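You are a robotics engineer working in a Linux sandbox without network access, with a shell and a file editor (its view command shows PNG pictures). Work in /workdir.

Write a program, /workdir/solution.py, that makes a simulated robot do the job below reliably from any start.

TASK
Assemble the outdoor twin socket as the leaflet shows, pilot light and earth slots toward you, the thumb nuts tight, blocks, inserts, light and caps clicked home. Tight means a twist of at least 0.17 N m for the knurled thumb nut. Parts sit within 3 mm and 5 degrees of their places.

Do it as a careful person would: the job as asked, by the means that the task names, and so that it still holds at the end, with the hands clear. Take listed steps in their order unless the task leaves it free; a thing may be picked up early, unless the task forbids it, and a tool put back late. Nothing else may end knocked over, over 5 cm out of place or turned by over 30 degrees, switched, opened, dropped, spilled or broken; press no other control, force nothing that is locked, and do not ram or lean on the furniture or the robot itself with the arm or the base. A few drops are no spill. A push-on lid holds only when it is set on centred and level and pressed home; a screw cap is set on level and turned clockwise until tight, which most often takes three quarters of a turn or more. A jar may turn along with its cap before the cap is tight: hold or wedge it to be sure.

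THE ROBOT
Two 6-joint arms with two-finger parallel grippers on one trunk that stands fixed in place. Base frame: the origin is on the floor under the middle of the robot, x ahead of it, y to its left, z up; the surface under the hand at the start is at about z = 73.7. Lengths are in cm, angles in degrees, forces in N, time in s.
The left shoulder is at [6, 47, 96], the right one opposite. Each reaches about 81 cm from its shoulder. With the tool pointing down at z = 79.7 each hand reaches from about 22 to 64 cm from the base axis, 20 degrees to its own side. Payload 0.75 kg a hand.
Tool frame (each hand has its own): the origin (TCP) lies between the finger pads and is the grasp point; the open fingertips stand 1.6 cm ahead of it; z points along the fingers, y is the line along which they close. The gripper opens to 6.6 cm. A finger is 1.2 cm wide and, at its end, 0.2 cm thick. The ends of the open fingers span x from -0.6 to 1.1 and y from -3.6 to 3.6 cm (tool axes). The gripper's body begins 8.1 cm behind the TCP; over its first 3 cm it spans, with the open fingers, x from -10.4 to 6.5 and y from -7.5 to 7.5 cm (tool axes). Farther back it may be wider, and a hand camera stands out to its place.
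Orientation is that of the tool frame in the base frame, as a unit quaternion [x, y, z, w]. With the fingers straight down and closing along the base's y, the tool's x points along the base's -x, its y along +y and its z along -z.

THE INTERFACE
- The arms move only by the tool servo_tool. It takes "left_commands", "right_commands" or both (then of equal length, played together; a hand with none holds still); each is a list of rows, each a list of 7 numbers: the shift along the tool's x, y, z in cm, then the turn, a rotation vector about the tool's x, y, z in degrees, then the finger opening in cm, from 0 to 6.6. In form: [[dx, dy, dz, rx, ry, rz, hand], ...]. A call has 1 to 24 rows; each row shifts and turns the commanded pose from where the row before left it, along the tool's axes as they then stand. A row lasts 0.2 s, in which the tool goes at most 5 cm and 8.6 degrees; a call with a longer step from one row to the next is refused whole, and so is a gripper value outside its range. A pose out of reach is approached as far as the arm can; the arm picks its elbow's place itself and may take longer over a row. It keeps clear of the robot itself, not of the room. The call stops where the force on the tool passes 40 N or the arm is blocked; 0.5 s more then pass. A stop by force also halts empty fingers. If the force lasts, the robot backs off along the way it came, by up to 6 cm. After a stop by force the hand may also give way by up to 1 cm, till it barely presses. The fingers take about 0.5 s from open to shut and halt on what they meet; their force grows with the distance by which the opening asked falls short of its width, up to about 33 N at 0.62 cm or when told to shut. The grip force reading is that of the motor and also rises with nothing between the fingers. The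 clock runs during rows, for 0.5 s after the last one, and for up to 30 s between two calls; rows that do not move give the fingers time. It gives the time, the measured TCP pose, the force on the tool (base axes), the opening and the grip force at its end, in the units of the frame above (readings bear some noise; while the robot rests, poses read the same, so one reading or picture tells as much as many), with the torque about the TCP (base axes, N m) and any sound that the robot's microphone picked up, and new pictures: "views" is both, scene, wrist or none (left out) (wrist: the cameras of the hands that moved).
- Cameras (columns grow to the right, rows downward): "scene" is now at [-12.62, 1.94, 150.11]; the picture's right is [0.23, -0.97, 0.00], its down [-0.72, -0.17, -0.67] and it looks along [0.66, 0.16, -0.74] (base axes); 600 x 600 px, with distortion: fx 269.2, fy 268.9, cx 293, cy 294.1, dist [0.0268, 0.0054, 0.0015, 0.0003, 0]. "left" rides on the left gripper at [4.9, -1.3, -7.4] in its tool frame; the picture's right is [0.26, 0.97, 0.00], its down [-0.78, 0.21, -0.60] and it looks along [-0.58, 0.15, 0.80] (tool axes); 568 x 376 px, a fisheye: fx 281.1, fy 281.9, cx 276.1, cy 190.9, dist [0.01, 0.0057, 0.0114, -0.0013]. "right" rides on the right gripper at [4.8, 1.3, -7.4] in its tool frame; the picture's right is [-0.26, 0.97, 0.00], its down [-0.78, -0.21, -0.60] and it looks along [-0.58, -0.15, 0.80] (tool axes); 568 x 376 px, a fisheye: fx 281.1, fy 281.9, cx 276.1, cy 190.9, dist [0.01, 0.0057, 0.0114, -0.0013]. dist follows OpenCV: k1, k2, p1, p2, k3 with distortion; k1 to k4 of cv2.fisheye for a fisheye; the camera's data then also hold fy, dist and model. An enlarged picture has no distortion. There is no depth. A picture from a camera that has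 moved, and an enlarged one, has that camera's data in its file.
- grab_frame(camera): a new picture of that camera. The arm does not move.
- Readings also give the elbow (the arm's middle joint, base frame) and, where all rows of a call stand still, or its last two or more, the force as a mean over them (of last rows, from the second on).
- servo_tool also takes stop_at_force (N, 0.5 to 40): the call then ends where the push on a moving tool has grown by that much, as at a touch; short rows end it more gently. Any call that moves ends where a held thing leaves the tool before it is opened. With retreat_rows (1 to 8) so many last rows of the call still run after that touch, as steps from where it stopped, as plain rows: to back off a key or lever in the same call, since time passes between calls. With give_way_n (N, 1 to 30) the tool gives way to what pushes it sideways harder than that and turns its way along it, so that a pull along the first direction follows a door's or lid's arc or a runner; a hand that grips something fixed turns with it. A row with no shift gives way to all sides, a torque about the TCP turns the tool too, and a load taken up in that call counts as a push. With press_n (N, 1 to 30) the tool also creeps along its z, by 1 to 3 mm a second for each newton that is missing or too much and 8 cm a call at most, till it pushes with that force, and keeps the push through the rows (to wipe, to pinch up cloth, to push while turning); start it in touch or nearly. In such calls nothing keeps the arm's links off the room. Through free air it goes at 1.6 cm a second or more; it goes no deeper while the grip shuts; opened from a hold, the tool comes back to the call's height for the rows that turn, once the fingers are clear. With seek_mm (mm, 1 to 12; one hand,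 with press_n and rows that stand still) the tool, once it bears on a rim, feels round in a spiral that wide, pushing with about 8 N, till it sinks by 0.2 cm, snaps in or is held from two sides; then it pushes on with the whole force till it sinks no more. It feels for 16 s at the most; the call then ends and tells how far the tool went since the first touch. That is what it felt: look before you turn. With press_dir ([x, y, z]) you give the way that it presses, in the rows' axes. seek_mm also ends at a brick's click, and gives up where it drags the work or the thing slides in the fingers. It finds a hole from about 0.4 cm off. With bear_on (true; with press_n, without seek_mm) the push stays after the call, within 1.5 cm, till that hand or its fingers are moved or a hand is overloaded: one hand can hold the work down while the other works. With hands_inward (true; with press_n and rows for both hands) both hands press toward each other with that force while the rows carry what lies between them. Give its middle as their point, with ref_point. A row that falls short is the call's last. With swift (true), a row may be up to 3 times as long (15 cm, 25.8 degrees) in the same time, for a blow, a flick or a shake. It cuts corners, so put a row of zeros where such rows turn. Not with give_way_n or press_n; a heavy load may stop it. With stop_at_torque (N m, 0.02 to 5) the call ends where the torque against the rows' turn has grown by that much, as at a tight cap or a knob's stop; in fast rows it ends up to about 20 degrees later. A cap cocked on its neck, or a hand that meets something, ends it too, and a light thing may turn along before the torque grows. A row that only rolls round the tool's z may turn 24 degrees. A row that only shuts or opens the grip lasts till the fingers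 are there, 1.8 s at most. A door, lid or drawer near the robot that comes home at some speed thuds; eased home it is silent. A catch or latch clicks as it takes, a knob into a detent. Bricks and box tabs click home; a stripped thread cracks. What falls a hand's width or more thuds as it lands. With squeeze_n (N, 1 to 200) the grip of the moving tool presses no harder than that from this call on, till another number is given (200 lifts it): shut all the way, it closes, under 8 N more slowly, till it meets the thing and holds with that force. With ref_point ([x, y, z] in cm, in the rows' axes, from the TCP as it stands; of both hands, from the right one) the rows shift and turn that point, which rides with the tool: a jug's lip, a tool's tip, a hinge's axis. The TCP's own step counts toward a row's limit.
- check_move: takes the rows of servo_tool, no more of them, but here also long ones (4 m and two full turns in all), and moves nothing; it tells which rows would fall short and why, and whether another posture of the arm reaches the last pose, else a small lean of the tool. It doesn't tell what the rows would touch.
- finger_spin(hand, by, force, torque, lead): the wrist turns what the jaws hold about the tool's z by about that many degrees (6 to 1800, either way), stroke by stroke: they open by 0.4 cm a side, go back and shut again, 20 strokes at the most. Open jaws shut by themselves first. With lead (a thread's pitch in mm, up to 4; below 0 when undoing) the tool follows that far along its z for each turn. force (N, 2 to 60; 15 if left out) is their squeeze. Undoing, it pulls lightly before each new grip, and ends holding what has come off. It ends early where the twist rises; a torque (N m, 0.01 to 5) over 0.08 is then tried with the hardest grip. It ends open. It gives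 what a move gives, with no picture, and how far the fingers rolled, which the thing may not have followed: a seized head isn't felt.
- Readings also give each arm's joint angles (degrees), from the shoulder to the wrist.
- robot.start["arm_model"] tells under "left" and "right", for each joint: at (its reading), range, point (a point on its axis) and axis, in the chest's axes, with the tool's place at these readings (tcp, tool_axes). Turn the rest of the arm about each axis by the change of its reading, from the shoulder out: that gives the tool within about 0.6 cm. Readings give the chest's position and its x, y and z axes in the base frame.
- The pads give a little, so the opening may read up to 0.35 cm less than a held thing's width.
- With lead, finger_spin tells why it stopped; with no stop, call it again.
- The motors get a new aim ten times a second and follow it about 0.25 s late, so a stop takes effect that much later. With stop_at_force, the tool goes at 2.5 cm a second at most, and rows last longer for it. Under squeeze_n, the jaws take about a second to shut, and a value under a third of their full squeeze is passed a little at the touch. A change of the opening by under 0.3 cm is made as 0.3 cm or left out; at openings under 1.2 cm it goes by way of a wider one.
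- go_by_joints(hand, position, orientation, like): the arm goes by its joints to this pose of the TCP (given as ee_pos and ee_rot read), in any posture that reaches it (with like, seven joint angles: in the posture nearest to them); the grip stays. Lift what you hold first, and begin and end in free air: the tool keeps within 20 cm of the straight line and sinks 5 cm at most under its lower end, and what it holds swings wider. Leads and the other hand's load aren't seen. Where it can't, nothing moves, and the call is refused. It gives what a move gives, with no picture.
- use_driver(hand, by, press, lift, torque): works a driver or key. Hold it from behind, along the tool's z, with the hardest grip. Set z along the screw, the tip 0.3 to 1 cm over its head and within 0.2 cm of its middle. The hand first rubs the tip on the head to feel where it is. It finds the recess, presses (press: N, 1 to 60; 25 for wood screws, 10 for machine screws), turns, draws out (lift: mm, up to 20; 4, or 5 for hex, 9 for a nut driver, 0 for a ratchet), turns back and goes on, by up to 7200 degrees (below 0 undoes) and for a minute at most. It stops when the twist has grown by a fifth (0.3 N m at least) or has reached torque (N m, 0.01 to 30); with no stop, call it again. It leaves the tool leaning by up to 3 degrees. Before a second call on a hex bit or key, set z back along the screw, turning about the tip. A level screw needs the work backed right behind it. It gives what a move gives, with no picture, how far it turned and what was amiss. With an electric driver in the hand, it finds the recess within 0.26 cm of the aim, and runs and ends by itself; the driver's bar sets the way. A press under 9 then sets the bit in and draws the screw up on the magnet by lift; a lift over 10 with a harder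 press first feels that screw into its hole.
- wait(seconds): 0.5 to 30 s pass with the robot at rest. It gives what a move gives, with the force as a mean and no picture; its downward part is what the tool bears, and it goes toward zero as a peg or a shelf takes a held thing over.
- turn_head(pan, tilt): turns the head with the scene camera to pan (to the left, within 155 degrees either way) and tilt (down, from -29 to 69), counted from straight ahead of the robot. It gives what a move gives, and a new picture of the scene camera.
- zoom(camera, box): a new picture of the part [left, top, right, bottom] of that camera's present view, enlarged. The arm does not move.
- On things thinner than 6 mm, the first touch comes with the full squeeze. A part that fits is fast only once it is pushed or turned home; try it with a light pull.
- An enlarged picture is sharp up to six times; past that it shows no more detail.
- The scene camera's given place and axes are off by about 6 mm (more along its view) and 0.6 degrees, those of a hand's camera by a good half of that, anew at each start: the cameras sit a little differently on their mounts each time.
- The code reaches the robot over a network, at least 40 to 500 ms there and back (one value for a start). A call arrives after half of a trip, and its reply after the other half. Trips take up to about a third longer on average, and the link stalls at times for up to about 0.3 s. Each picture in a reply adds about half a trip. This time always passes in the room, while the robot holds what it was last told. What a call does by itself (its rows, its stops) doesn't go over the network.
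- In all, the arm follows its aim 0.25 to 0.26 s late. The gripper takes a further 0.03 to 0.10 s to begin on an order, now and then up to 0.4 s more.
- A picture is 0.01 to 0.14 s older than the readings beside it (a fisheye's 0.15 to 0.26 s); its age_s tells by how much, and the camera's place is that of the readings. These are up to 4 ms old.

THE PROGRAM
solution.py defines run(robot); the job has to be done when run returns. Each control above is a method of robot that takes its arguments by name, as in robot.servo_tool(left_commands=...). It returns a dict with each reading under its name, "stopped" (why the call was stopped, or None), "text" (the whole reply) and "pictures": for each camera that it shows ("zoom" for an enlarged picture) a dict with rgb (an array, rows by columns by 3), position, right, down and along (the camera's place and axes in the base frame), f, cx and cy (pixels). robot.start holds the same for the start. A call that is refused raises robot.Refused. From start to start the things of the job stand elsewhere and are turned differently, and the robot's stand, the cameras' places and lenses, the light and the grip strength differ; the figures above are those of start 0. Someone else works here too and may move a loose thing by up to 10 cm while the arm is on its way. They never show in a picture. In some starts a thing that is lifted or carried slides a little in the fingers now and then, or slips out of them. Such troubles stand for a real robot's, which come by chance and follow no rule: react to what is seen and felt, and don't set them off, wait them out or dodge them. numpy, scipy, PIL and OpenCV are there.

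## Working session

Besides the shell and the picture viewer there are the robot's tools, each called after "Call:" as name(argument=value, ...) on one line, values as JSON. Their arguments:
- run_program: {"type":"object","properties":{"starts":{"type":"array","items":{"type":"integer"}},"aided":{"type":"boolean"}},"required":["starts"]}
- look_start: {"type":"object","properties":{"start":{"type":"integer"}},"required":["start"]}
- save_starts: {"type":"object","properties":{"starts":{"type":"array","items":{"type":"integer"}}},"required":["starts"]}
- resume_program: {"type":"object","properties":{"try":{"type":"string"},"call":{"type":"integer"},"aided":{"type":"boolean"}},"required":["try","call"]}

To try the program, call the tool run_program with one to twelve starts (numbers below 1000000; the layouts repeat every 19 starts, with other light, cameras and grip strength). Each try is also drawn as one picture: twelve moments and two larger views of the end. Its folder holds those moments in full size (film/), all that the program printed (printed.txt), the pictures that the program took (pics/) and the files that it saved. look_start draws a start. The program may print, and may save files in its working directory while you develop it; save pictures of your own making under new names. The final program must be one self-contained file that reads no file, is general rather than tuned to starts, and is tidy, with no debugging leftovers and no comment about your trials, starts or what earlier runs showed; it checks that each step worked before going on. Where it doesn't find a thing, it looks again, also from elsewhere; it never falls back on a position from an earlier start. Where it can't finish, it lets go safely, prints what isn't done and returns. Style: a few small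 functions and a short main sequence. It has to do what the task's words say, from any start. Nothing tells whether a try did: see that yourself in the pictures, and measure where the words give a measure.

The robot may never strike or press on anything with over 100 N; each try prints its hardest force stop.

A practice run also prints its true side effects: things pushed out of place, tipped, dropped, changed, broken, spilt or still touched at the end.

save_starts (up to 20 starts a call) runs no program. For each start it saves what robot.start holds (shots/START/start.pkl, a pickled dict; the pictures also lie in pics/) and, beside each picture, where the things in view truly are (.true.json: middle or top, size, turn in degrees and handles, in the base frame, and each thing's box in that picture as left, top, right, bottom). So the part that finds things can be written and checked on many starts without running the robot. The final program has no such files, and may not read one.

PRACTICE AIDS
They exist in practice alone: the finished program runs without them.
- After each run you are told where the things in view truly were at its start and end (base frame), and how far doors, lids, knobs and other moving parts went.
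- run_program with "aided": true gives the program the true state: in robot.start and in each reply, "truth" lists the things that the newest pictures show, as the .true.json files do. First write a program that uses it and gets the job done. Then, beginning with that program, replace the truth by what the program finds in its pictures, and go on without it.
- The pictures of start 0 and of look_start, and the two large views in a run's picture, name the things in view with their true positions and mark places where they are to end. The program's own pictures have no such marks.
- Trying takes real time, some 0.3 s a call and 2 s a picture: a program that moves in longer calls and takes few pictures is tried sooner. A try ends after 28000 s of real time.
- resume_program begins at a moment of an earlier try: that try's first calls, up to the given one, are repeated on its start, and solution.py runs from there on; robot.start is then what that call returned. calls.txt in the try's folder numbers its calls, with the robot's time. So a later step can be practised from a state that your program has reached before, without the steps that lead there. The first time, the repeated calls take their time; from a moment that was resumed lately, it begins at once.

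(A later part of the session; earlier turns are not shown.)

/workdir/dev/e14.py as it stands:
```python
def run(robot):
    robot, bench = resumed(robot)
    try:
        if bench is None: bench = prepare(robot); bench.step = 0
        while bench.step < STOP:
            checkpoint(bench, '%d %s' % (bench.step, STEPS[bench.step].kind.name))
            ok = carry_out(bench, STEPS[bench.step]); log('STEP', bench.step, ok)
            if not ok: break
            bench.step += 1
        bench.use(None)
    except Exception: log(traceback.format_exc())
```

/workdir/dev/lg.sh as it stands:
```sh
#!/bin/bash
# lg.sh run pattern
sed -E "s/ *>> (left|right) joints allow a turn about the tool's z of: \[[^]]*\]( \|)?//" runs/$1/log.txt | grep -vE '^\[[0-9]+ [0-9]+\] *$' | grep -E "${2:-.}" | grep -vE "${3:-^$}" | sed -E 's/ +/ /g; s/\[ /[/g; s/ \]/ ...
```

Call:
run_program(starts=[22,23,27,32,33,35,37,31], aided=true)

```text
start 22: the program ran to its end; ended at 671 s after 318 calls; force stops 0; side effects: none; picture: runs/022_start22/film.png
truly, at the start (base frame, cm): orange gasket middle [41.8, 28.9, 76.1], turned -97.0 degrees; blue socket panel middle [56.7, 27.1, 76.8], turned -97.0 degrees; grey cable grommet middle [36.3, -7.8, 76.2], turned 116.0 degrees; grey cable grommet middle [59.4, 3.8, 76.2], turned -125.0 degrees; red terminal block middle [30.0, -23.5, 75.4], turned 37.0 degrees; blue terminal block middle [29.1, -14.6, 75.4], turned -65.0 degrees; green terminal block middle [33.4, -11.3, 75.8], turned -97.0 degrees; knurled thumb nut middle [51.5, -11.1, 75.3], turned -124.0 degrees; knurled thumb nut middle [35.7, -1.8, 75.3], turned 135.0 degrees; knurled thumb nut middle [45.7, -21.9, 75.3], turned -97.0 degrees; knurled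 thumb nut middle [40.1, -27.5, 75.3], turned 152.0 degrees; cream socket insert middle [44.2, -34.6, 75.5], turned -23.0 degrees; grey weather cap middle [58.7, -6.2, 75.9], turned -111.0 degrees; cream socket insert middle [56.8, -26.9, 76.3], turned 41.0 degrees; grey weather cap middle [37.5, 6.6, 75.9], turned 22.0 degrees; red pilot light middle [36.9, -19.8, 75.4], turned -116.0 degrees
truly, at the end (base frame, cm): orange gasket middle [41.9, 28.9, 76.1], turned -97.0 degrees; blue socket panel middle [56.7, 27.1, 76.8], turned -97.0 degrees; grey cable grommet middle [47.9, -4.4, 78.8], turned -97.0 degrees; grey cable grommet middle [49.9, 12.1, 78.8], turned -97.0 degrees; red terminal block middle [49.5, 8.2, 76.2], turned -97.0 degrees; blue terminal block middle [48.9, 3.8, 76.2], turned -97.0 degrees; green terminal block middle [48.4, -0.5, 76.2], turned -97.0 degrees; knurled thumb nut middle [51.5, -11.1, 75.3], turned -124.0 degrees; knurled thumb nut middle [35.7, -1.8, 75.3], turned 135.0 degrees; knurled thumb nut middle [45.7, -21.9, 75.3], turned -97.0 degrees; knurled thumb nut middle [40.1, -27.5, 75.3], turned 152.0 degrees; cream socket insert middle [44.2, -34.6, 75.5], turned -23.0 degrees; grey weather cap middle [58.7, -6.2, 75.9], turned -111.0 degrees; cream socket insert middle [56.8, -26.9, 76.3], turned 41.0 degrees; grey weather cap middle [37.5, 6.6, 75.9], turned 22.0 degrees; red pilot light middle [36.4, -19.5, 75.4], turned 153.0 degrees

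start 23: the program ran to its end; ended at 1305 s after 573 calls; force stops 0; side effects: none; picture: runs/022_start23/film.png
truly, at the start (base frame, cm): orange gasket middle [36.3, 29.0, 76.7], turned -85.0 degrees; blue socket panel middle [51.3, 30.3, 77.5], turned -85.0 degrees; grey cable grommet middle [57.3, 2.9, 76.8], turned 141.0 degrees; grey cable grommet middle [44.7, -5.9, 76.8], turned 6.0 degrees; red terminal block middle [37.0, -28.8, 76.1], turned -128.0 degrees; blue terminal block middle [32.9, -22.8, 76.1], turned -149.0 degrees; green terminal block middle [32.6, -13.8, 76.1], turned 122.0 degrees; knurled thumb nut middle [62.1, -12.6, 75.9], turned -8.0 degrees; knurled thumb nut middle [62.9, -4.6, 75.9], turned -141.0 degrees; knurled thumb nut middle [45.0, -26.9, 75.9], turned -26.0 degrees; knurled thumb nut middle [49.8, -28.5, 75.9], turned 161.0 degrees; cream socket insert middle [61.0, 16.6, 77.0], turned -80.0 degrees; grey weather cap middle [63.1, -19.5, 76.5], turned 135.0 degrees; cream socket insert middle [52.3, -35.2, 76.0], turned 141.0 degrees; grey weather cap middle [32.9, -2.7, 76.5], turned 173.0 degrees; red pilot light middle [46.4, -17.4, 76.1], turned -36.0 degrees
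truly, at the end (base frame, cm): orange gasket middle [36.3, 29.0, 76.7], turned -85.0 degrees; blue socket panel middle [51.3, 30.3, 77.5], turned -85.0 degrees; grey cable grommet middle [57.3, 2.9, 76.8], turned 141.0 degrees; grey cable grommet middle [45.0, -10.3, 76.8], turned -55.0 degrees; red terminal block middle [48.1, 10.4, 76.9], turned 95.0 degrees; blue terminal block middle [48.5, 6.0, 76.9], turned 95.0 degrees; green terminal block middle [48.9, 1.6, 76.9], turned -84.0 degrees; knurled thumb nut middle [54.9, -21.6, 75.9], turned 8.0 degrees; knurled thumb nut middle [39.1, -15.1, 75.9], turned -52.0 degrees; knurled thumb nut middle [45.0, -26.9, 75.9], turned -26.0 degrees; knurled thumb nut middle [49.8, -28.5, 75.9], turned 161.0 degrees; cream socket insert middle [35.7, 13.9, 77.0], turned 35.0 degrees; grey weather cap middle [63.1, -19.5, 76.5], turned 135.0 degrees; cream socket insert middle [52.3, -35.2, 76.0], turned 141.0 degrees; grey weather cap middle [32.9, -2.7, 76.5], turned 173.0 degrees; red pilot light middle [46.0, -17.8, 76.1], turned -127.0 degrees

start 27: the program ran to its end; ended at 901 s after 490 calls; force stops 3, the hardest at 45 N; side effects: none; picture: runs/022_start27/film.png
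truly, at the start (base frame, cm): orange gasket middle [37.1, 27.8, 76.0], turned -87.0 degrees; blue socket panel middle [52.1, 28.7, 76.8], turned -87.0 degrees; grey cable grommet middle [50.8, -14.3, 76.1], turned 51.0 degrees; grey cable grommet middle [35.1, -35.0, 75.1], turned -71.0 degrees; red terminal block middle [34.0, -22.7, 75.4], turned 153.0 degrees; blue terminal block middle [33.1, -15.4, 75.4], turned -83.0 degrees; green terminal block middle [31.9, -27.9, 75.4], turned 169.0 degrees; knurled thumb nut middle [37.7, 15.9, 75.2], turned 131.0 degrees; knurled thumb nut middle [58.8, 11.7, 75.2], turned 41.0 degrees; knurled thumb nut middle [50.0, -21.6, 75.2], turned -87.0 degrees; knurled thumb nut middle [50.2, -29.4, 75.2], turned -108.0 degrees; cream socket insert middle [57.4, -8.2, 76.3], turned 25.0 degrees; grey weather cap middle [63.0, -26.2, 75.8], turned 25.0 degrees; cream socket insert middle [39.4, -7.7, 76.3], turned 44.0 degrees; grey weather cap middle [59.6, 0.9, 75.8], turned 22.0 degrees; red pilot light middle [43.9, -30.0, 75.4], turned -15.0 degrees
truly, at the end (base frame, cm): orange gasket middle [37.2, 27.8, 76.0], turned -87.0 degrees; blue socket panel middle [52.1, 28.7, 76.8], turned -87.0 degrees; grey cable grommet middle [48.1, 12.7, 78.8], turned 93.0 degrees; grey cable grommet middle [49.0, -4.0, 78.8], turned 93.0 degrees; red terminal block middle [48.3, 8.8, 76.2], turned 93.0 degrees; blue terminal block middle [48.5, 4.4, 76.2], turned -86.0 degrees; green terminal block middle [48.8, 0.0, 76.2], turned -87.0 degrees; knurled thumb nut middle [37.7, 15.9, 75.2], turned 131.0 degrees; knurled thumb nut middle [51.8, 16.7, 75.2], turned -78.0 degrees; knurled thumb nut middle [50.0, -21.5, 75.2], turned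 -87.0 degrees; knurled thumb nut middle [50.3, -29.3, 75.2], turned -108.0 degrees; cream socket insert middle [57.5, -8.2, 76.3], turned 25.0 degrees; grey weather cap middle [63.0, -26.2, 75.8], turned 25.0 degrees; cream socket insert middle [41.1, -4.4, 76.3], turned 2.0 degrees; grey weather cap middle [36.4, 7.8, 75.8], turned 105.0 degrees; red pilot light middle [43.7, -30.5, 75.4], turned -105.0 degrees

start 32: the program ran to its end; ended at 714 s after 369 calls; force stops 0; side effects: none; picture: runs/022_start32/film.png
truly, at the start (base frame, cm): orange gasket middle [38.0, 24.6, 76.5], turned -86.0 degrees; blue socket panel middle [53.0, 25.6, 77.2], turned -86.0 degrees; grey cable grommet middle [49.4, -14.9, 76.6], turned 155.0 degrees; grey cable grommet middle [43.7, -12.9, 76.6], turned 111.0 degrees; red terminal block middle [35.4, -23.5, 75.8], turned -63.0 degrees; blue terminal block middle [37.6, -33.3, 75.8], turned 117.0 degrees; green terminal block middle [37.1, -19.2, 75.8], turned -108.0 degrees; knurled thumb nut middle [52.7, -41.3, 74.7], turned 121.0 degrees; knurled thumb nut middle [60.5, 5.0, 75.7], turned -80.0 degrees; knurled thumb nut middle [46.9, -33.6, 75.7], turned 123.0 degrees; knurled thumb nut middle [51.7, -27.9, 75.7], turned -89.0 degrees; cream socket insert middle [62.6, -1.1, 76.7], turned -40.0 degrees; grey weather cap middle [62.8, -28.1, 76.3], turned -86.0 degrees; cream socket insert middle [62.8, -15.4, 76.7], turned -101.0 degrees; grey weather cap middle [37.8, -4.4, 76.3], turned 48.0 degrees; red pilot light middle [44.2, -25.7, 75.8], turned 172.0 degrees
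truly, at the end (base frame, cm): orange gasket middle [38.0, 24.6, 76.5], turned -86.0 degrees; blue socket panel middle [53.0, 25.6, 77.2], turned -86.0 degrees; grey cable grommet middle [50.2, -7.0, 79.3], turned 94.0 degrees; grey cable grommet middle [49.1, 9.7, 79.3], turned 94.0 degrees; red terminal block middle [49.4, 5.7, 76.6], turned 94.0 degrees; blue terminal block middle [49.7, 1.3, 76.6], turned 94.0 degrees; green terminal block middle [50.0, -3.1, 76.6], turned 93.0 degrees; knurled thumb nut middle [52.7, -41.3, 74.7], turned 121.0 degrees; knurled thumb nut middle [54.0, 13.4, 75.7], turned -128.0 degrees; knurled thumb nut middle [46.9, -33.6, 75.7], turned 123.0 degrees; knurled thumb nut middle [51.7, -27.9, 75.7], turned -89.0 degrees; cream socket insert middle [54.9, -18.2, 76.7], turned 34.0 degrees; grey weather cap middle [62.8, -28.1, 76.3], turned -86.0 degrees; cream socket insert middle [62.8, -15.4, 76.7], turned -101.0 degrees; grey weather cap middle [37.8, -4.4, 76.3], turned 48.0 degrees; red pilot light middle [44.4, -25.1, 75.8], turned 82.0 degrees

start 33: the program ran to its end; ended at 866 s after 407 calls; force stops 0; side effects: none; picture: runs/022_start33/film.png
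truly, at the start (base frame, cm): orange gasket middle [39.2, 27.0, 75.8], turned -89.0 degrees; blue socket panel middle [54.2, 27.3, 76.6], turned -89.0 degrees; grey cable grommet middle [31.9, -10.2, 75.9], turned 131.0 degrees; grey cable grommet middle [62.8, -17.5, 75.9], turned 146.0 degrees; red terminal block middle [37.2, -18.2, 75.2], turned 55.0 degrees; blue terminal block middle [32.1, -19.3, 75.2], turned 159.0 degrees; green terminal block middle [31.9, -30.9, 75.2], turned 134.0 degrees; knurled thumb nut middle [62.7, -29.0, 75.0], turned -94.0 degrees; knurled thumb nut middle [34.3, -1.7, 75.0], turned -147.0 degrees; knurled thumb nut middle [48.3, -25.6, 75.0], turned 164.0 degrees; knurled thumb nut middle [44.3, -23.3, 75.0], turned 106.0 degrees; cream socket insert middle [41.5, -36.0, 75.1], turned 163.0 degrees; grey weather cap middle [56.3, -21.3, 75.6], turned 157.0 degrees; cream socket insert middle [59.1, -5.8, 76.1], turned 156.0 degrees; grey weather cap middle [62.2, 7.4, 75.6], turned -162.0 degrees; red pilot light middle [42.8, -29.6, 75.2], turned -29.0 degrees
truly, at the end (base frame, cm): orange gasket middle [39.2, 27.0, 75.8], turned -89.0 degrees; blue socket panel middle [54.2, 27.3, 76.6], turned -89.0 degrees; grey cable grommet middle [49.4, 11.6, 78.6], turned 91.0 degrees; grey cable grommet middle [49.7, -5.1, 78.6], turned 91.0 degrees; red terminal block middle [49.5, 7.6, 76.0], turned 91.0 degrees; blue terminal block middle [49.5, 3.2, 76.0], turned 91.0 degrees; green terminal block middle [49.6, -1.2, 76.0], turned 91.0 degrees; knurled thumb nut middle [62.7, -29.0, 75.0], turned -94.0 degrees; knurled thumb nut middle [34.3, -1.7, 75.0], turned -147.0 degrees; knurled thumb nut middle [48.3, -25.6,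 75.0], turned 164.0 degrees; knurled thumb nut middle [44.3, -23.3, 75.0], turned 106.0 degrees; cream socket insert middle [41.5, -36.0, 75.1], turned 163.0 degrees; grey weather cap middle [56.3, -21.3, 75.6], turned 157.0 degrees; cream socket insert middle [59.1, -5.8, 76.1], turned 156.0 degrees; grey weather cap middle [36.5, 12.1, 75.6], turned -57.0 degrees; red pilot light middle [43.0, -29.0, 75.2], turned 61.0 degrees

start 35: the program ran to its end; ended at 759 s after 363 calls; force stops 0; side effects: none; picture: runs/022_start35/film.png
truly, at the start (base frame, cm): orange gasket middle [37.9, 27.3, 76.8], turned -88.0 degrees; blue socket panel middle [52.9, 27.8, 77.5], turned -88.0 degrees; grey cable grommet middle [43.9, -18.1, 76.9], turned -76.0 degrees; grey cable grommet middle [34.8, -4.0, 76.9], turned 47.0 degrees; red terminal block middle [32.0, -13.0, 76.1], turned -91.0 degrees; blue terminal block middle [35.6, -29.4, 76.1], turned 129.0 degrees; green terminal block middle [32.1, -18.4, 76.1], turned 110.0 degrees; knurled thumb nut middle [47.5, -9.5, 76.0], turned -56.0 degrees; knurled thumb nut middle [61.4, -20.4, 76.0], turned 122.0 degrees; knurled thumb nut middle [40.9, -26.8, 76.0], turned 106.0 degrees; knurled thumb nut middle [48.0, -28.5, 76.0], turned -65.0 degrees; cream socket insert middle [58.8, 5.8, 77.0], turned -85.0 degrees; grey weather cap middle [59.1, -3.7, 76.6], turned 6.0 degrees; cream socket insert middle [40.0, -36.3, 76.0], turned 134.0 degrees; grey weather cap middle [36.7, 11.0, 76.6], turned -15.0 degrees; red pilot light middle [45.6, -22.6, 76.1], turned -86.0 degrees
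truly, at the end (base frame, cm): orange gasket middle [37.9, 27.3, 76.8], turned -88.0 degrees; blue socket panel middle [52.9, 27.8, 77.5], turned -88.0 degrees; grey cable grommet middle [49.1, -4.7, 79.6], turned 92.0 degrees; grey cable grommet middle [48.5, 11.9, 79.6], turned 92.0 degrees; red terminal block middle [48.6, 8.0, 77.0], turned 92.0 degrees; blue terminal block middle [48.8, 3.6, 77.0], turned -88.0 degrees; green terminal block middle [48.9, -0.8, 77.0], turned 92.0 degrees; knurled thumb nut middle [47.5, -9.5, 76.0], turned -56.0 degrees; knurled thumb nut middle [61.4, -20.4, 76.0], turned 122.0 degrees; knurled thumb nut middle [40.9, -26.8, 76.0], turned 106.0 degrees; knurled thumb nut middle [48.0, -28.5, 76.0], turned -65.0 degrees; cream socket insert middle [56.2, 15.8, 77.0], turned -133.0 degrees; grey weather cap middle [54.4, -12.9, 76.6], turned 50.0 degrees; cream socket insert middle [40.0, -36.3, 76.0], turned 134.0 degrees; grey weather cap middle [36.7, 11.0, 76.6], turned -15.0 degrees; red pilot light middle [45.1, -22.5, 76.2], turned -176.0 degrees

start 37: the program ran to its end; ended at 613 s after 344 calls; force stops 0; side effects: none; picture: runs/022_start37/film.png
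truly, at the start (base frame, cm): orange gasket middle [40.9, 27.2, 76.0], turned -92.0 degrees; blue socket panel middle [55.9, 26.8, 76.8], turned -92.0 degrees; grey cable grommet middle [62.1, -4.2, 76.1], turned 76.0 degrees; grey cable grommet middle [40.9, -37.0, 75.1], turned 67.0 degrees; red terminal block middle [35.2, -21.5, 75.4], turned -59.0 degrees; blue terminal block middle [36.0, -28.0, 75.4], turned 81.0 degrees; green terminal block middle [31.2, -16.4, 75.4], turned 169.0 degrees; knurled thumb nut middle [31.2, -2.7, 75.2], turned -94.0 degrees; knurled thumb nut middle [61.6, -27.8, 75.2], turned -89.0 degrees; knurled thumb nut middle [48.3, -31.4, 75.2], turned 41.0 degrees; knurled thumb nut middle [49.2, -26.7, 75.2], turned -179.0 degrees; cream socket insert middle [62.6, -17.9, 76.3], turned 167.0 degrees; grey weather cap middle [39.0, -11.3, 75.9], turned -107.0 degrees; cream socket insert middle [55.3, -25.6, 76.3], turned -172.0 degrees; grey weather cap middle [37.5, 7.5, 75.9], turned -75.0 degrees; red pilot light middle [45.5, -21.5, 75.4], turned -11.0 degrees
truly, at the end (base frame, cm): orange gasket middle [40.9, 27.2, 76.0], turned -92.0 degrees; blue socket panel middle [55.9, 26.8, 76.8], turned -92.0 degrees; grey cable grommet middle [50.4, 11.3, 78.8], turned -91.0 degrees; grey cable grommet middle [50.1, -5.4, 78.8], turned -91.0 degrees; red terminal block middle [50.4, 7.4, 76.2], turned 89.0 degrees; blue terminal block middle [50.3, 3.0, 76.2], turned 89.0 degrees; green terminal block middle [50.2, -1.4, 76.2], turned 89.0 degrees; knurled thumb nut middle [31.2, -2.7, 75.2], turned -94.0 degrees; knurled thumb nut middle [61.7, -27.8, 75.2], turned -89.0 degrees; knurled thumb nut middle [48.4, -31.4, 75.2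], turned 41.0 degrees; knurled thumb nut middle [49.2, -26.8, 75.2], turned -179.0 degrees; cream socket insert middle [62.6, -17.9, 76.3], turned 167.0 degrees; grey weather cap middle [39.0, -11.3, 75.9], turned -107.0 degrees; cream socket insert middle [55.3, -25.6, 76.3], turned -172.0 degrees; grey weather cap middle [37.5, 7.5, 75.9], turned -75.0 degrees; red pilot light middle [45.4, -22.1, 75.4], turned -101.0 degrees

start 31: the program ran to its end; ended at 720 s after 394 calls; force stops 0; side effects: none; picture: runs/022_start31/film.png
truly, at the start (base frame, cm): orange gasket middle [36.5, 27.5, 76.6], turned -88.0 degrees; blue socket panel middle [51.4, 28.1, 77.4], turned -88.0 degrees; grey cable grommet middle [62.8, -5.9, 76.2], turned 111.0 degrees; grey cable grommet middle [52.7, -9.7, 76.7], turned -25.0 degrees; red terminal block middle [34.6, -30.3, 76.0], turned 101.0 degrees; blue terminal block middle [31.4, -13.3, 76.0], turned 101.0 degrees; green terminal block middle [34.6, -13.6, 76.4], turned -88.0 degrees; knurled thumb nut middle [59.3, 8.4, 75.8], turned -74.0 degrees; knurled thumb nut middle [43.6, -11.2, 75.8], turned 171.0 degrees; knurled thumb nut middle [46.3, -22.9, 75.8], turned 156.0 degrees; knurled thumb nut middle [44.4, -30.1, 75.8], turned 22.0 degrees; cream socket insert middle [58.1, 1.0, 76.9], turned 56.0 degrees; grey weather cap middle [57.6, -21.4, 76.5], turned 141.0 degrees; cream socket insert middle [64.2, -31.3, 75.9], turned 176.0 degrees; grey weather cap middle [34.4, 9.8, 76.5], turned -137.0 degrees; red pilot light middle [40.1, -22.4, 76.0], turned -112.0 degrees
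truly, at the end (base frame, cm): orange gasket middle [36.5, 27.6, 76.6], turned -88.0 degrees; blue socket panel middle [51.4, 28.1, 77.4], turned -88.0 degrees; grey cable grommet middle [47.8, -4.3, 79.4], turned -88.0 degrees; grey cable grommet middle [47.0, 12.4, 79.4], turned 93.0 degrees; red terminal block middle [47.2, 8.4, 76.8], turned 93.0 degrees; blue terminal block middle [47.4, 4.0, 76.8], turned 93.0 degrees; green terminal block middle [47.6, -0.4, 76.8], turned -88.0 degrees; knurled thumb nut middle [51.1, 16.2, 75.8], turned -104.0 degrees; knurled thumb nut middle [43.6, -11.2, 75.8], turned 171.0 degrees; knurled thumb nut middle [46.3, -22.9, 75.8], turned 156.0 degrees; knurled thumb nut middle [44.4, -30.1, 75.8], turned 22.0 degrees; cream socket insert middle [55.7, 15.2, 76.9], turned 17.0 degrees; grey weather cap middle [57.6, -21.4, 76.5], turned 141.0 degrees; cream socket insert middle [64.2, -31.3, 75.9], turned 176.0 degrees; grey weather cap middle [34.4, 9.8, 76.5], turned -137.0 degrees; red pilot light middle [39.6, -22.2, 76.0], turned 157.0 degrees
```

```bash
cd /workdir && ls runs | tail -20 && wc -l src/*.py && dev/lg.sh 022_start23 'SETBACK|STEP|Traceback' | head -60
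```

```text
016_start12
016_start3
016_start6
017_start6
019_start6
020_start6
021_start19
021_start40
021_start42
021_start46
021_start51
021_start54
022_start22
022_start23
022_start27
022_start31
022_start32
022_start33
022_start35
022_start37
  160 src/a_geom.py
   31 src/b_kin.py
  186 src/c_view.py
  252 src/d_models.py
  134 src/e_find.py
  143 src/f_arm.py
  196 src/g_plan.py
  243 src/h_bench.py
  155 src/i_act.py
   88 src/j_nut.py
  173 src/k_main.py
 1761 total
[100 258] SETBACK it is not where it was
[106 269] SETBACK it is not where it was
[141 330] STEP 0 True
[196 449] STEP 1 True
[269 601] STEP 2 True
[301 683] SETBACK no grasp takes it to its place
[328 741] SETBACK no grasp takes it to its place
[359 815] SETBACK no grasp takes it to its place
[383 867] SETBACK no grasp takes it to its place
[414 936] SETBACK no grasp takes it to its place
[445 1006] SETBACK no grasp takes it to its place
[476 1079] SETBACK no grasp takes it to its place
[506 1147] SETBACK no grasp takes it to its place
[539 1221] SETBACK no grasp takes it to its place
[569 1290] SETBACK no grasp takes it to its place
[571 1297] STEP 3 False
```

```bash
cd /workdir && dev/lg.sh 022_start27 'SETBACK|STEP|Traceback|stopped|STOP' | head -60; cat dev/lg.sh; cat dev/build.sh
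```

```text
[244 489] STEP 0 True
[259 519] >> stopped in row 3 (right hand): the force on the tool passed its limit at 42 N (the readings are from after the stop); the commanded pose is now the measured one
[259 519] SETBACK stopped in row 3 (right hand): the force on the tool passed its limit at 42 N (the readings are from after the stop); the commanded pose is now the measured one
[271 539] >> stopped in row 3 (right hand): the force on the tool passed its limit at 45 N (the readings are from after the stop); the commanded pose is now the measured one
[271 539] SETBACK stopped in row 3 (right hand): the force on the tool passed its limit at 45 N (the readings are from after the stop); the commanded pose is now the measured one
[284 559] >> stopped in row 3 (right hand): the force on the tool passed its limit at 40 N (the readings are from after the stop); the commanded pose is now the measured one
[284 559] SETBACK stopped in row 3 (right hand): the force on the tool passed its limit at 40 N (the readings are from after the stop); the commanded pose is now the measured one
[355 667] STEP 1 True
[408 760] STEP 2 True
[460 847] STEP 3 True
[487 891] STEP 4 True
#!/bin/bash
# lg.sh run pattern
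sed -E "s/ *>> (left|right) joints allow a turn about the tool's z of: \[[^]]*\]( \|)?//" runs/$1/log.txt | grep -vE '^\[[0-9]+ [0-9]+\] *$' | grep -E "${2:-.}" | grep -vE "${3:-^$}" | sed -E 's/ +/ /g; s/\[ /[/g; s/ \]/]/g' | cut -c1-200
#!/bin/bash
# build.sh STOP  -> dev build
cd /workdir; (cat src/*.py dev/hooks.py; echo "STOP = ${1:-16}"; cat ${2:-dev/e14.py}) > solution.py; python -c "exec(open('/workdir/solution.py').read())"
```

```bash
cd /workdir && cat src/a_geom.py src/b_kin.py src/c_view.py
```

```text
import collections
import contextlib
import functools
import itertools
import os

os.environ.setdefault('OPENBLAS_NUM_THREADS', '1')

import cv2
import numpy as np
from scipy.spatial import ConvexHull, cKDTree
from scipy.spatial.transform import Rotation

cv2.setNumThreads(1)
norm, inv = np.linalg.norm, np.linalg.inv
X, Y, Z = np.eye(3)
SIGNS = (1, -1)


# ---------------------------------------------------------------- poses (4 x 4, cm)

def shift(*p):
    pose = np.eye(4)
    pose[:3, 3] = np.ravel(p)
    return pose


def twist(v):
    """Pose(s) from a shift in cm and a rotation vector in degrees."""
    rows = np.array(v, float).reshape(-1, 6)
    pose = np.zeros((len(rows), 4, 4))
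    pose[:, :3, :3] = Rotation.from_rotvec(rows[:, 3:], degrees=True).as_matrix()
    pose[:, :3, 3], pose[:, 3, 3] = rows[:, :3], 1
    return pose.reshape(np.shape(v)[:-1] + (4, 4))


def untwist(pose):
    return np.concatenate([pose[..., :3, 3], Rotation.from_matrix(pose[..., :3, :3]).as_rotvec(degrees=True)], -1)


def turn(axis, degrees):
    return twist(np.multiply.outer(degrees, np.r_[0, 0, 0, axis]))


def carry(pose, points):
    return np.asarray(points) @ np.swapaxes(pose[..., :3, :3], -1, -2) + pose[..., None, :3, 3]


def unit(v):
    return v / (norm(v, axis=-1, keepdims=True) + 1e-12)


def angle(a, b):
    return np.degrees(np.arccos(np.clip(np.sum(unit(a) * unit(b), -1), -1, 1)))


def adjoint(pose):
    """Maps a small twist of the frame `pose` to the same motion of its parent frame."""
    rot = pose[:3, :3]
    return np.block([[rot, np.radians(np.cross(pose[:3, 3], rot.T).T)], [0 * rot, rot]])


def doubt(sigmas, pose=np.eye(4)):
    """Covariance of a twist that has these deviations in the frame `pose`."""
    root = adjoint(pose) * sigmas
    return root @ root.T


def ring(radius, z=0., centre=(0, 0), n=24):
    a = (np.arange(n) + .5) * 2 * np.pi / n
    return np.c_[centre[0] + radius * np.cos(a), centre[1] + radius * np.sin(a), np.full(n, z)]


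def rect(half_x, half_y, z=0., centre=(0, 0)):
    return np.array([[centre[0] + a * half_x, centre[1] + b * half_y, z] for a, b in ((1, 1), (-1, 1), (-1, -1), (1, -1))])


# ---------------------------------------------------------------- shapes

class Shape:
    """Convex solids and the edges that a camera can see on them.

    An edge sample is a point, a tangent and a radius; with a radius it stands for a cylinder's outline."""

    def __init__(self, step):
        self.step, self.solids, self.corners = step, [], []
        self.edges = np.zeros((0, 7))

    def line(self, a, b, radius=0.):
        a, b = np.array(a, float), np.array(b, float)
        n = int(norm(b - a) / self.step + .987)
        points = a + np.outer((np.arange(n) + .5) / n, b - a)
        self.edges = np.r_[self.edges, np.c_[points, np.tile([*unit(b - a), radius], (n, 1))]]

    def loop(self, points):
        for a, b in zip(points, np.roll(points, 1, 0)):
            self.line(a, b)

    def circle(self, radius, z, centre=(0, 0), pose=np.eye(4)):
        points = ring(radius, z, centre, max(8, int(6.283 * radius / self.step)))
        along = unit(np.cross(Z, points - [*centre, z])) @ pose[:3, :3].T
        self.edges = np.r_[self.edges, np.c_[carry(pose, points), along, np.zeros(len(points))]]

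    def hull(self, *points):
        points = np.vstack(points)
        self.corners.append(points)
        self.solids.append(np.unique(ConvexHull(points).equations.round(5) + 0., axis=0))

    def brick(self, xs, ys, zs, edges=True):
        corners = np.array(list(itertools.product(xs, ys, zs)), float)
        self.hull(corners)
        for a, b in itertools.combinations(corners, 2):
            if edges and np.count_nonzero(a - b) == 1:
                self.line(a, b)

    def drum(self, radius, low, high, centre=(0, 0), rims=(0, 1)):
        self.hull(ring(radius, low, centre), ring(radius, high, centre))
        for rim in rims:
            self.circle(radius, (low, high)[rim], centre)
        for sign in SIGNS:
            self.line([*centre, low], [*centre, high], sign * radius)

    def add(self, other, pose=np.eye(4)):
        for corners in other.corners:
            self.hull(carry(pose, corners))
        points, along, radius = np.split(other.edges, (3, 6), axis=1)
        self.edges = np.r_[self.edges, np.c_[carry(pose, points), along @ pose[:3, :3].T, radius]]
        return self

    def distance(self, points):
        """How far the points lie outside the shape at least; below zero inside it."""
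        return np.min([(points @ planes[:, :3].T + planes[:, 3]).max(-1) for planes in self.solids], 0)

    def fuse(self):
        """Drops the edges where solids meet flush."""
        along = self.edges[:, None, 3:6]
        across = unit(np.cross(along, np.where(abs(along[..., 2:]) > .9, X, Z)))
        around = ring(.04, n=8)
        probes = self.edges[:, None, :3] + across * around[:, :1] + np.cross(along, across) * around[:, 1:2]
        self.edges = self.edges[((self.distance(probes) < 0).sum(1) % 4 > 0) | (self.edges[:, 6] != 0)]

    def outline(self, eye):
        """Edge points and tangents for an eye at this place."""
        points, along, radius = self.edges[:, :3], self.edges[:, 3:6], self.edges[:, 6:]
        side = np.cross(along, eye - points)
        lean = np.clip(abs(radius) / (norm(side, axis=1, keepdims=True) + 1e-9), 0, 1)
        side = unit(side)
        return points + radius * np.sqrt(1 - lean ** 2) * side + abs(radius) * lean * np.cross(side, along), along

    def hides(self, eye, points, grow=-.012):
        """Which of the points this shape covers, seen from the eye."""
        hidden = np.zeros(len(points), bool)
        for planes in self.solids:
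            here, there = (planes[:, :3] @ p.T + planes[:, 3:] - grow for p in (points, eye[None]))
            near = ~hidden & ~((here > 0) & (there > 0)).any(0)
            if near.any():
                rate = there - here[:, near] + 1e-12
                cut = -here[:, near] / rate
                hidden[near] = np.where(rate < 0, cut, 0).max(0).clip(0) < np.where(rate > 0, cut, 1).min(0).clip(None, 1)
        return hidden


# ---------------------------------------------------------------- the arms' geometry

SHOULDER = {'left': np.array([6., 47, 96]), 'right': np.array([6., -47, 96])}
UPPER_ARM, FOREARM, HAND, ELBOW_SET = 30.585, 30., 19.97, 11.227
JOINT_AXES = (Z, Y, Y, X, Y, X)
LINKS = (np.eye(4), turn(Y, ELBOW_SET) @ shift(UPPER_ARM * Z) @ turn(Y, -90 - ELBOW_SET), shift(FOREARM * X),
         np.eye(4), np.eye(4), shift(HAND * X) @ turn(Y, 90))


def forward(side, joints):
    """Tool pose at these joint angles, and the tool's twist for a degree of each joint."""
    pose, screws = shift(SHOULDER[side]), []
    for value, axis, link in zip(joints, JOINT_AXES, LINKS):
        screws.append(adjoint(pose)[:, 3:] @ axis)
        pose = pose @ turn(axis, value) @ link
    return pose, adjoint(inv(pose)) @ np.array(screws).T


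def joints_for(side, pose):
    """Joint angles (elbow up and never straight, wrist not flipped) for one tool pose or many."""
    wrist = pose[..., :3, 3] - HAND * pose[..., :3, 2] - SHOULDER[side]
    reach = norm(wrist, axis=-1)
    bend = np.arccos(np.clip((reach ** 2 - UPPER_ARM ** 2 - FOREARM ** 2) / (2 * UPPER_ARM * FOREARM), -1, .94))
    lean = np.arccos(wrist[..., 2] / reach) - np.arctan2(FOREARM * np.sin(bend), UPPER_ARM + FOREARM * np.cos(bend))
    waist, lean, bend = np.degrees([np.arctan2(wrist[..., 1], wrist[..., 0]), lean, bend])
    m = turn(Y, 90 - lean - bend) @ turn(Z, -waist) @ pose @ turn(Y, -90)
    hand = np.degrees([np.arctan2(m[..., 1, 0], -m[..., 2, 0]), np.arccos(m[..., 0, 0].clip(-1, 1)),
                       np.arctan2(m[..., 0, 1], m[..., 0, 2])])
    return np.stack([waist, lean - ELBOW_SET, bend + ELBOW_SET, *hand], -1)


# ---------------------------------------------------------------- seeing

# Of `count` edge samples the share `match` lies on edges of the picture; `proof` counts each such edge only once.
Fit = collections.namedtuple('Fit', 'pose info match score count proof')
NUDGE = 1e-3
NUDGES = twist(NUDGE * np.eye(6))
RNG = np.random.default_rng(0)


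def direction_bins(normals):
    return np.round(np.arctan2(normals[..., 1], normals[..., 0]) * 8 / np.pi).astype(int) % 8


def shares(pixels, normals, miss, pitch):
    """Samples that have found the same piece of an edge share it, and the nearest gets the most."""
    found, claim = pixels + miss[:, None] * normals, 1 / (1 + miss ** 2)
    apart, rivals = cKDTree(found).query(found, 12)
    normals, across = normals[:, None], np.stack([found[rivals] - found[:, None], normals[rivals]])
    beside, parallel = abs((across * normals).sum(-1))
    return claim / ((1 - apart / pitch).clip(0) * (beside < 1.5) * (parallel > .9) * claim[rivals]).sum(1)


class View:
    """An enlarged (pinhole) picture with its camera's pose, and the fitting of shapes to it."""

    def __init__(self, picture, pose, covers=()):
        self.rgb, self.pose, self.covers = picture['rgb'], pose, list(covers)
        self.f, self.centre = picture['f'], np.array([picture['cx'], picture['cy']]) - .5
        self.size = np.array(self.rgb.shape[1::-1])
        self.tone = cv2.GaussianBlur(self.rgb.astype(np.float32), (0, 0), .9)
        self.maps, self.explained = {}, np.zeros(self.rgb.shape[:2], np.uint8)

    def pixels(self, points):
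        """Where points that are given in the camera's frame show."""
        return points[..., :2] / np.maximum(points[..., 2:], .1) * self.f + self.centre

    def project(self, points):
        return self.pixels(carry(inv(self.pose), points))

    def from_above(self, point, radius, scale):
        """What the camera would show round this point if it faced down, at so many pixels to the cm."""
        pose, half = shift(self.pose[:3, 3]) @ DOWN, int(radius * scale)
        x, y, z = scale * carry(inv(pose), [point])[0]
        lens = lambda f, cx, cy: np.array([[f, 0, cx], [0, f, cy], [0, 0, 1]])
        warp = lens(z, half - x, half - y) @ (inv(pose) @ self.pose)[:3, :3] @ inv(lens(self.f, *self.centre))
        rgb = cv2.GaussianBlur(self.rgb, (0, 0), .3 * self.f / norm([x, y, z]))
        rgb = cv2.warpPerspective(rgb, warp, (2 * half, 2 * half), borderMode=cv2.BORDER_REPLICATE)
        return View(dict(rgb=rgb, f=z, cx=half - x + .5, cy=half - y + .5), pose)

    def likeness(self, colour):
        """Which pixels have this colour."""
        if colour not in self.maps:
            hue, saturation, value = cv2.split(cv2.cvtColor(self.tone, cv2.COLOR_RGB2HSV))
            least = colour[2] * np.where(value > 235, .35, 1)
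            self.maps[colour] = ((abs((hue - colour[0] + 180) % 360 - 180) < colour[1] + 2 / (saturation + .001))
                                 & (saturation >= least) & (saturation <= colour[3]) & (value > 25))
        return self.maps[colour]

    def explain(self, shape, pose):
        """Marks a thing as known: it covers what is behind it, and its edges are no sign of anything else."""
        points, along, _ = self.visible(shape, pose)
        strokes = np.stack([self.project(carry(pose, points + a * shape.step / 2 * along)) for a in SIGNS], 1)
        cv2.polylines(self.explained, list(strokes.round().astype(np.int32)), False, 1, 4)
        self.covers.append((shape, pose, -.1))

    def on_plane(self, pixels, height):
        pixels = np.atleast_2d(pixels)
        rays = np.c_[(pixels - self.centre) / self.f, np.ones(len(pixels))] @ self.pose[:3, :3].T
        return self.pose[:3, 3] + rays * (height - self.pose[2, 3]) / rays[:, 2:]

    def shows(self, points):
        """Which points are in the picture and not covered by something else."""
        pixels = self.project(points)
        shown = ((pixels > 4) & (pixels < self.size - 5)).all(1)
        shown[shown] = self.explained[tuple(pixels[shown, ::-1].round().astype(int).T)] == 0
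        for shape, pose, grow in self.covers:
            back = inv(pose)
            shown[shown] = ~shape.hides((back @ self.pose)[:3, 3], carry(back, points[shown]), grow)
        return shown

    def visible(self, shape, pose):
        eye = (inv(pose) @ self.pose)[:3, 3]
        points, along = shape.outline(eye)
        keep = norm(np.cross(along, unit(points - eye)), axis=1) > .25
        keep[keep] = ~shape.hides(eye, points[keep])
        keep[keep] = self.shows(carry(pose, points[keep]))
        return points[keep], along[keep], keep

    def trace(self, pose, points, along):
        """Pixels and normals of edge samples, and how far each moves along its normal with a twist of the shape."""
        seen = inv(self.pose) @ pose
        pixels = self.pixels(carry(seen, points))
        normals = unit(self.pixels(carry(seen, points + .01 * along)) - pixels) @ [[0, 1], [-1, 0]]
        moved = self.pixels(carry(seen @ NUDGES, points)) - pixels
        return pixels, normals, (moved * normals).sum(-1).T / NUDGE

    def edge_map(self, blur):
        """For eight directions, how much of an edge lies near each pixel."""
        if 0 not in self.maps:
            gx, gy = (cv2.Sobel(np.sqrt(self.tone + 12), cv2.CV_32F, *order, scale=2.25) for order in ((1, 0), (0, 1)))
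            cos, sin = (cv2.GaussianBlur(m.sum(2), (0, 0), 1) for m in (gx * gx - gy * gy, 2 * gx * gy))
            power = np.hypot(cos, sin) + 1e-6
            gain = 1 / (power + 3.) * (.6 + .4 * power / (power + 150.))
            self.maps[0] = [(gain * (2 * (cos * np.cos(a) + sin * np.sin(a)) - power)).clip(0).astype(np.float32)
                            for a in np.arange(8) * np.pi / 4]
        if blur not in self.maps:
            reach = np.ones((2 * int(blur / 2) + 1,) * 2, np.uint8)
            self.maps[blur] = np.array([cv2.convertScaleAbs(cv2.GaussianBlur(cv2.dilate(m, reach), (0, 0), blur / 2), alpha=255)
                                        for m in self.maps[0]])
        return self.maps[blur]

    def support(self, pixels, normals, blur):
        """Mean edge strength (0 to 1) under these samples."""
        spots = np.clip(pixels + .5, 0, self.size - 1).astype(int)
        return self.edge_map(blur)[direction_bins(normals), spots[..., 1], spots[..., 0]].mean(-1) / 255

    def search(self, shape, guess, cov, tries=1500):
        """Draws poses round the guess and narrows down on those whose edges lie on the picture's."""
        points, along, _ = self.visible(shape, guess)
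        if len(points) < 12:
            return []
        pick = np.linspace(0, len(points) - 1, min(len(points), 160)).astype(int)
        points = points[pick]
        _, normals, slope = self.trace(guess, points, along[pick])
        root = np.linalg.cholesky(cov)
        _, gain, axes = np.linalg.svd(slope @ root / np.sqrt(len(points)), full_matrices=False)
        root = root @ axes.T
        draws, width = np.zeros((1, 6)), 1.2
        for blur in (12, 12, 6, 6, 3, 3):
            fresh = draws[RNG.integers(len(draws), size=tries)] + width * RNG.normal(size=(tries, 6))
            draws = np.r_[draws, fresh]
            poses = guess @ twist(draws @ root.T)
            score = self.support(self.pixels(carry(inv(self.pose) @ poses, points)), normals, blur)
            best = np.argsort(.002 * (draws ** 2).sum(1) - score)[:tries // 60]
            draws, poses, width = draws[best], poses[best], np.minimum(.35 * blur / (gain + 1e-9), .6)
        return [poses[0], poses[np.argmax(norm((draws - draws[0]) * gain, axis=1))]]

    def offsets(self, pixels, normals, reach):
        """Distance from each sample to the likeliest edge along its normal, and that edge's contrast."""
        steps = np.arange(-2 * reach - 3, 2 * reach + 4) / 2
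        spots = pixels[:, None] + normals[:, None] * steps[:, None]
        aside = 1.5 * normals[:, None] @ [[0, 1], [-1, 0]]
        left, mid, right = (cv2.remap(self.tone, (spots + k * aside).astype(np.float32), None, cv2.INTER_CUBIC,
                                      borderMode=cv2.BORDER_REPLICATE) for k in (-1, 0, 1))
        profile = (left + mid + right) / 3
        rise = norm(profile[:, 2:] - profile[:, :-2], axis=2)
        before, peak, after = rise[:, :-2], rise[:, 1:-1], rise[:, 2:]
        contrast = (peak - norm(right - left, axis=2)[:, 2:-2] / 2).clip(0) * (peak >= before) * (peak >= after)
        contrast *= 9 / np.sqrt(profile[:, 2:-2].mean(2).clip(0) + 12)
        best = np.arange(len(pixels)), np.argmax(contrast / (contrast + 8) * np.exp(-(steps[2:-2] / reach) ** 2), 1)
        fine = .25 * (after[best] - before[best]) / np.maximum(2 * peak[best] - before[best] - after[best], 1e-6)
        return steps[2:-2][best[1]] + fine.clip(-.5, .5), contrast[best]

    def refine(self, shape, pose, guess, cov):
        """Least squares on the edges, held to the guess by its covariance."""
        prior = inv(cov)
        for k, reach in enumerate((6, 5, 4, 3, 3, 2, 2)):
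            if k in (0, 3):
                points, along, _ = self.visible(shape, pose)
            if len(points) < 12:
                return Fit(guess, 0 * prior, 0., 0., 0, 0.)
            pixels, normals, slope = self.trace(pose, points, along)
            miss, contrast = self.offsets(pixels, normals, reach)
            clear, step = contrast ** 2 / (contrast ** 2 + 2.), np.zeros(6)
            share = shares(pixels, normals, miss, shape.step * self.f / norm((pose - self.pose)[:3, 3]))
            for scale in (reach, reach / 2, reach / 4):
                weight = share * clear ** 3 / (1 + ((miss - slope @ step) / scale) ** 2) ** 2
                info = slope.T @ (slope * weight[:, None]) / (.25 + .01 * weight.sum())
                pull = slope.T @ (weight * miss) / (.25 + .01 * weight.sum())
                step = np.linalg.solve(info + prior, pull + prior @ untwist(inv(pose) @ guess))
            pose = pose @ twist(step)
        hits, away = clear * np.exp(-((miss - slope @ step) / 1.5) ** 2), untwist(inv(pose) @ guess)
        odds = hits - .002 * away @ prior @ away
        return Fit(pose, info, hits.mean(), odds.mean(), len(points), max((odds - .15) @ share, 0))

    def locate(self, shape, guess, cov, tries=1500):
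        nearest, *others = (self.refine(shape, start, guess, cov) for start in [guess, *self.search(shape, guess, cov, tries)])
        return better(nearest, others, .02)


def better(fit, others, margin):
    """The first fit, unless the picture speaks for another more by this share."""
    best = max([fit, *others], key=lambda other: other.proof)
    return best if best.proof > fit.proof * (1 + margin) else fit
```

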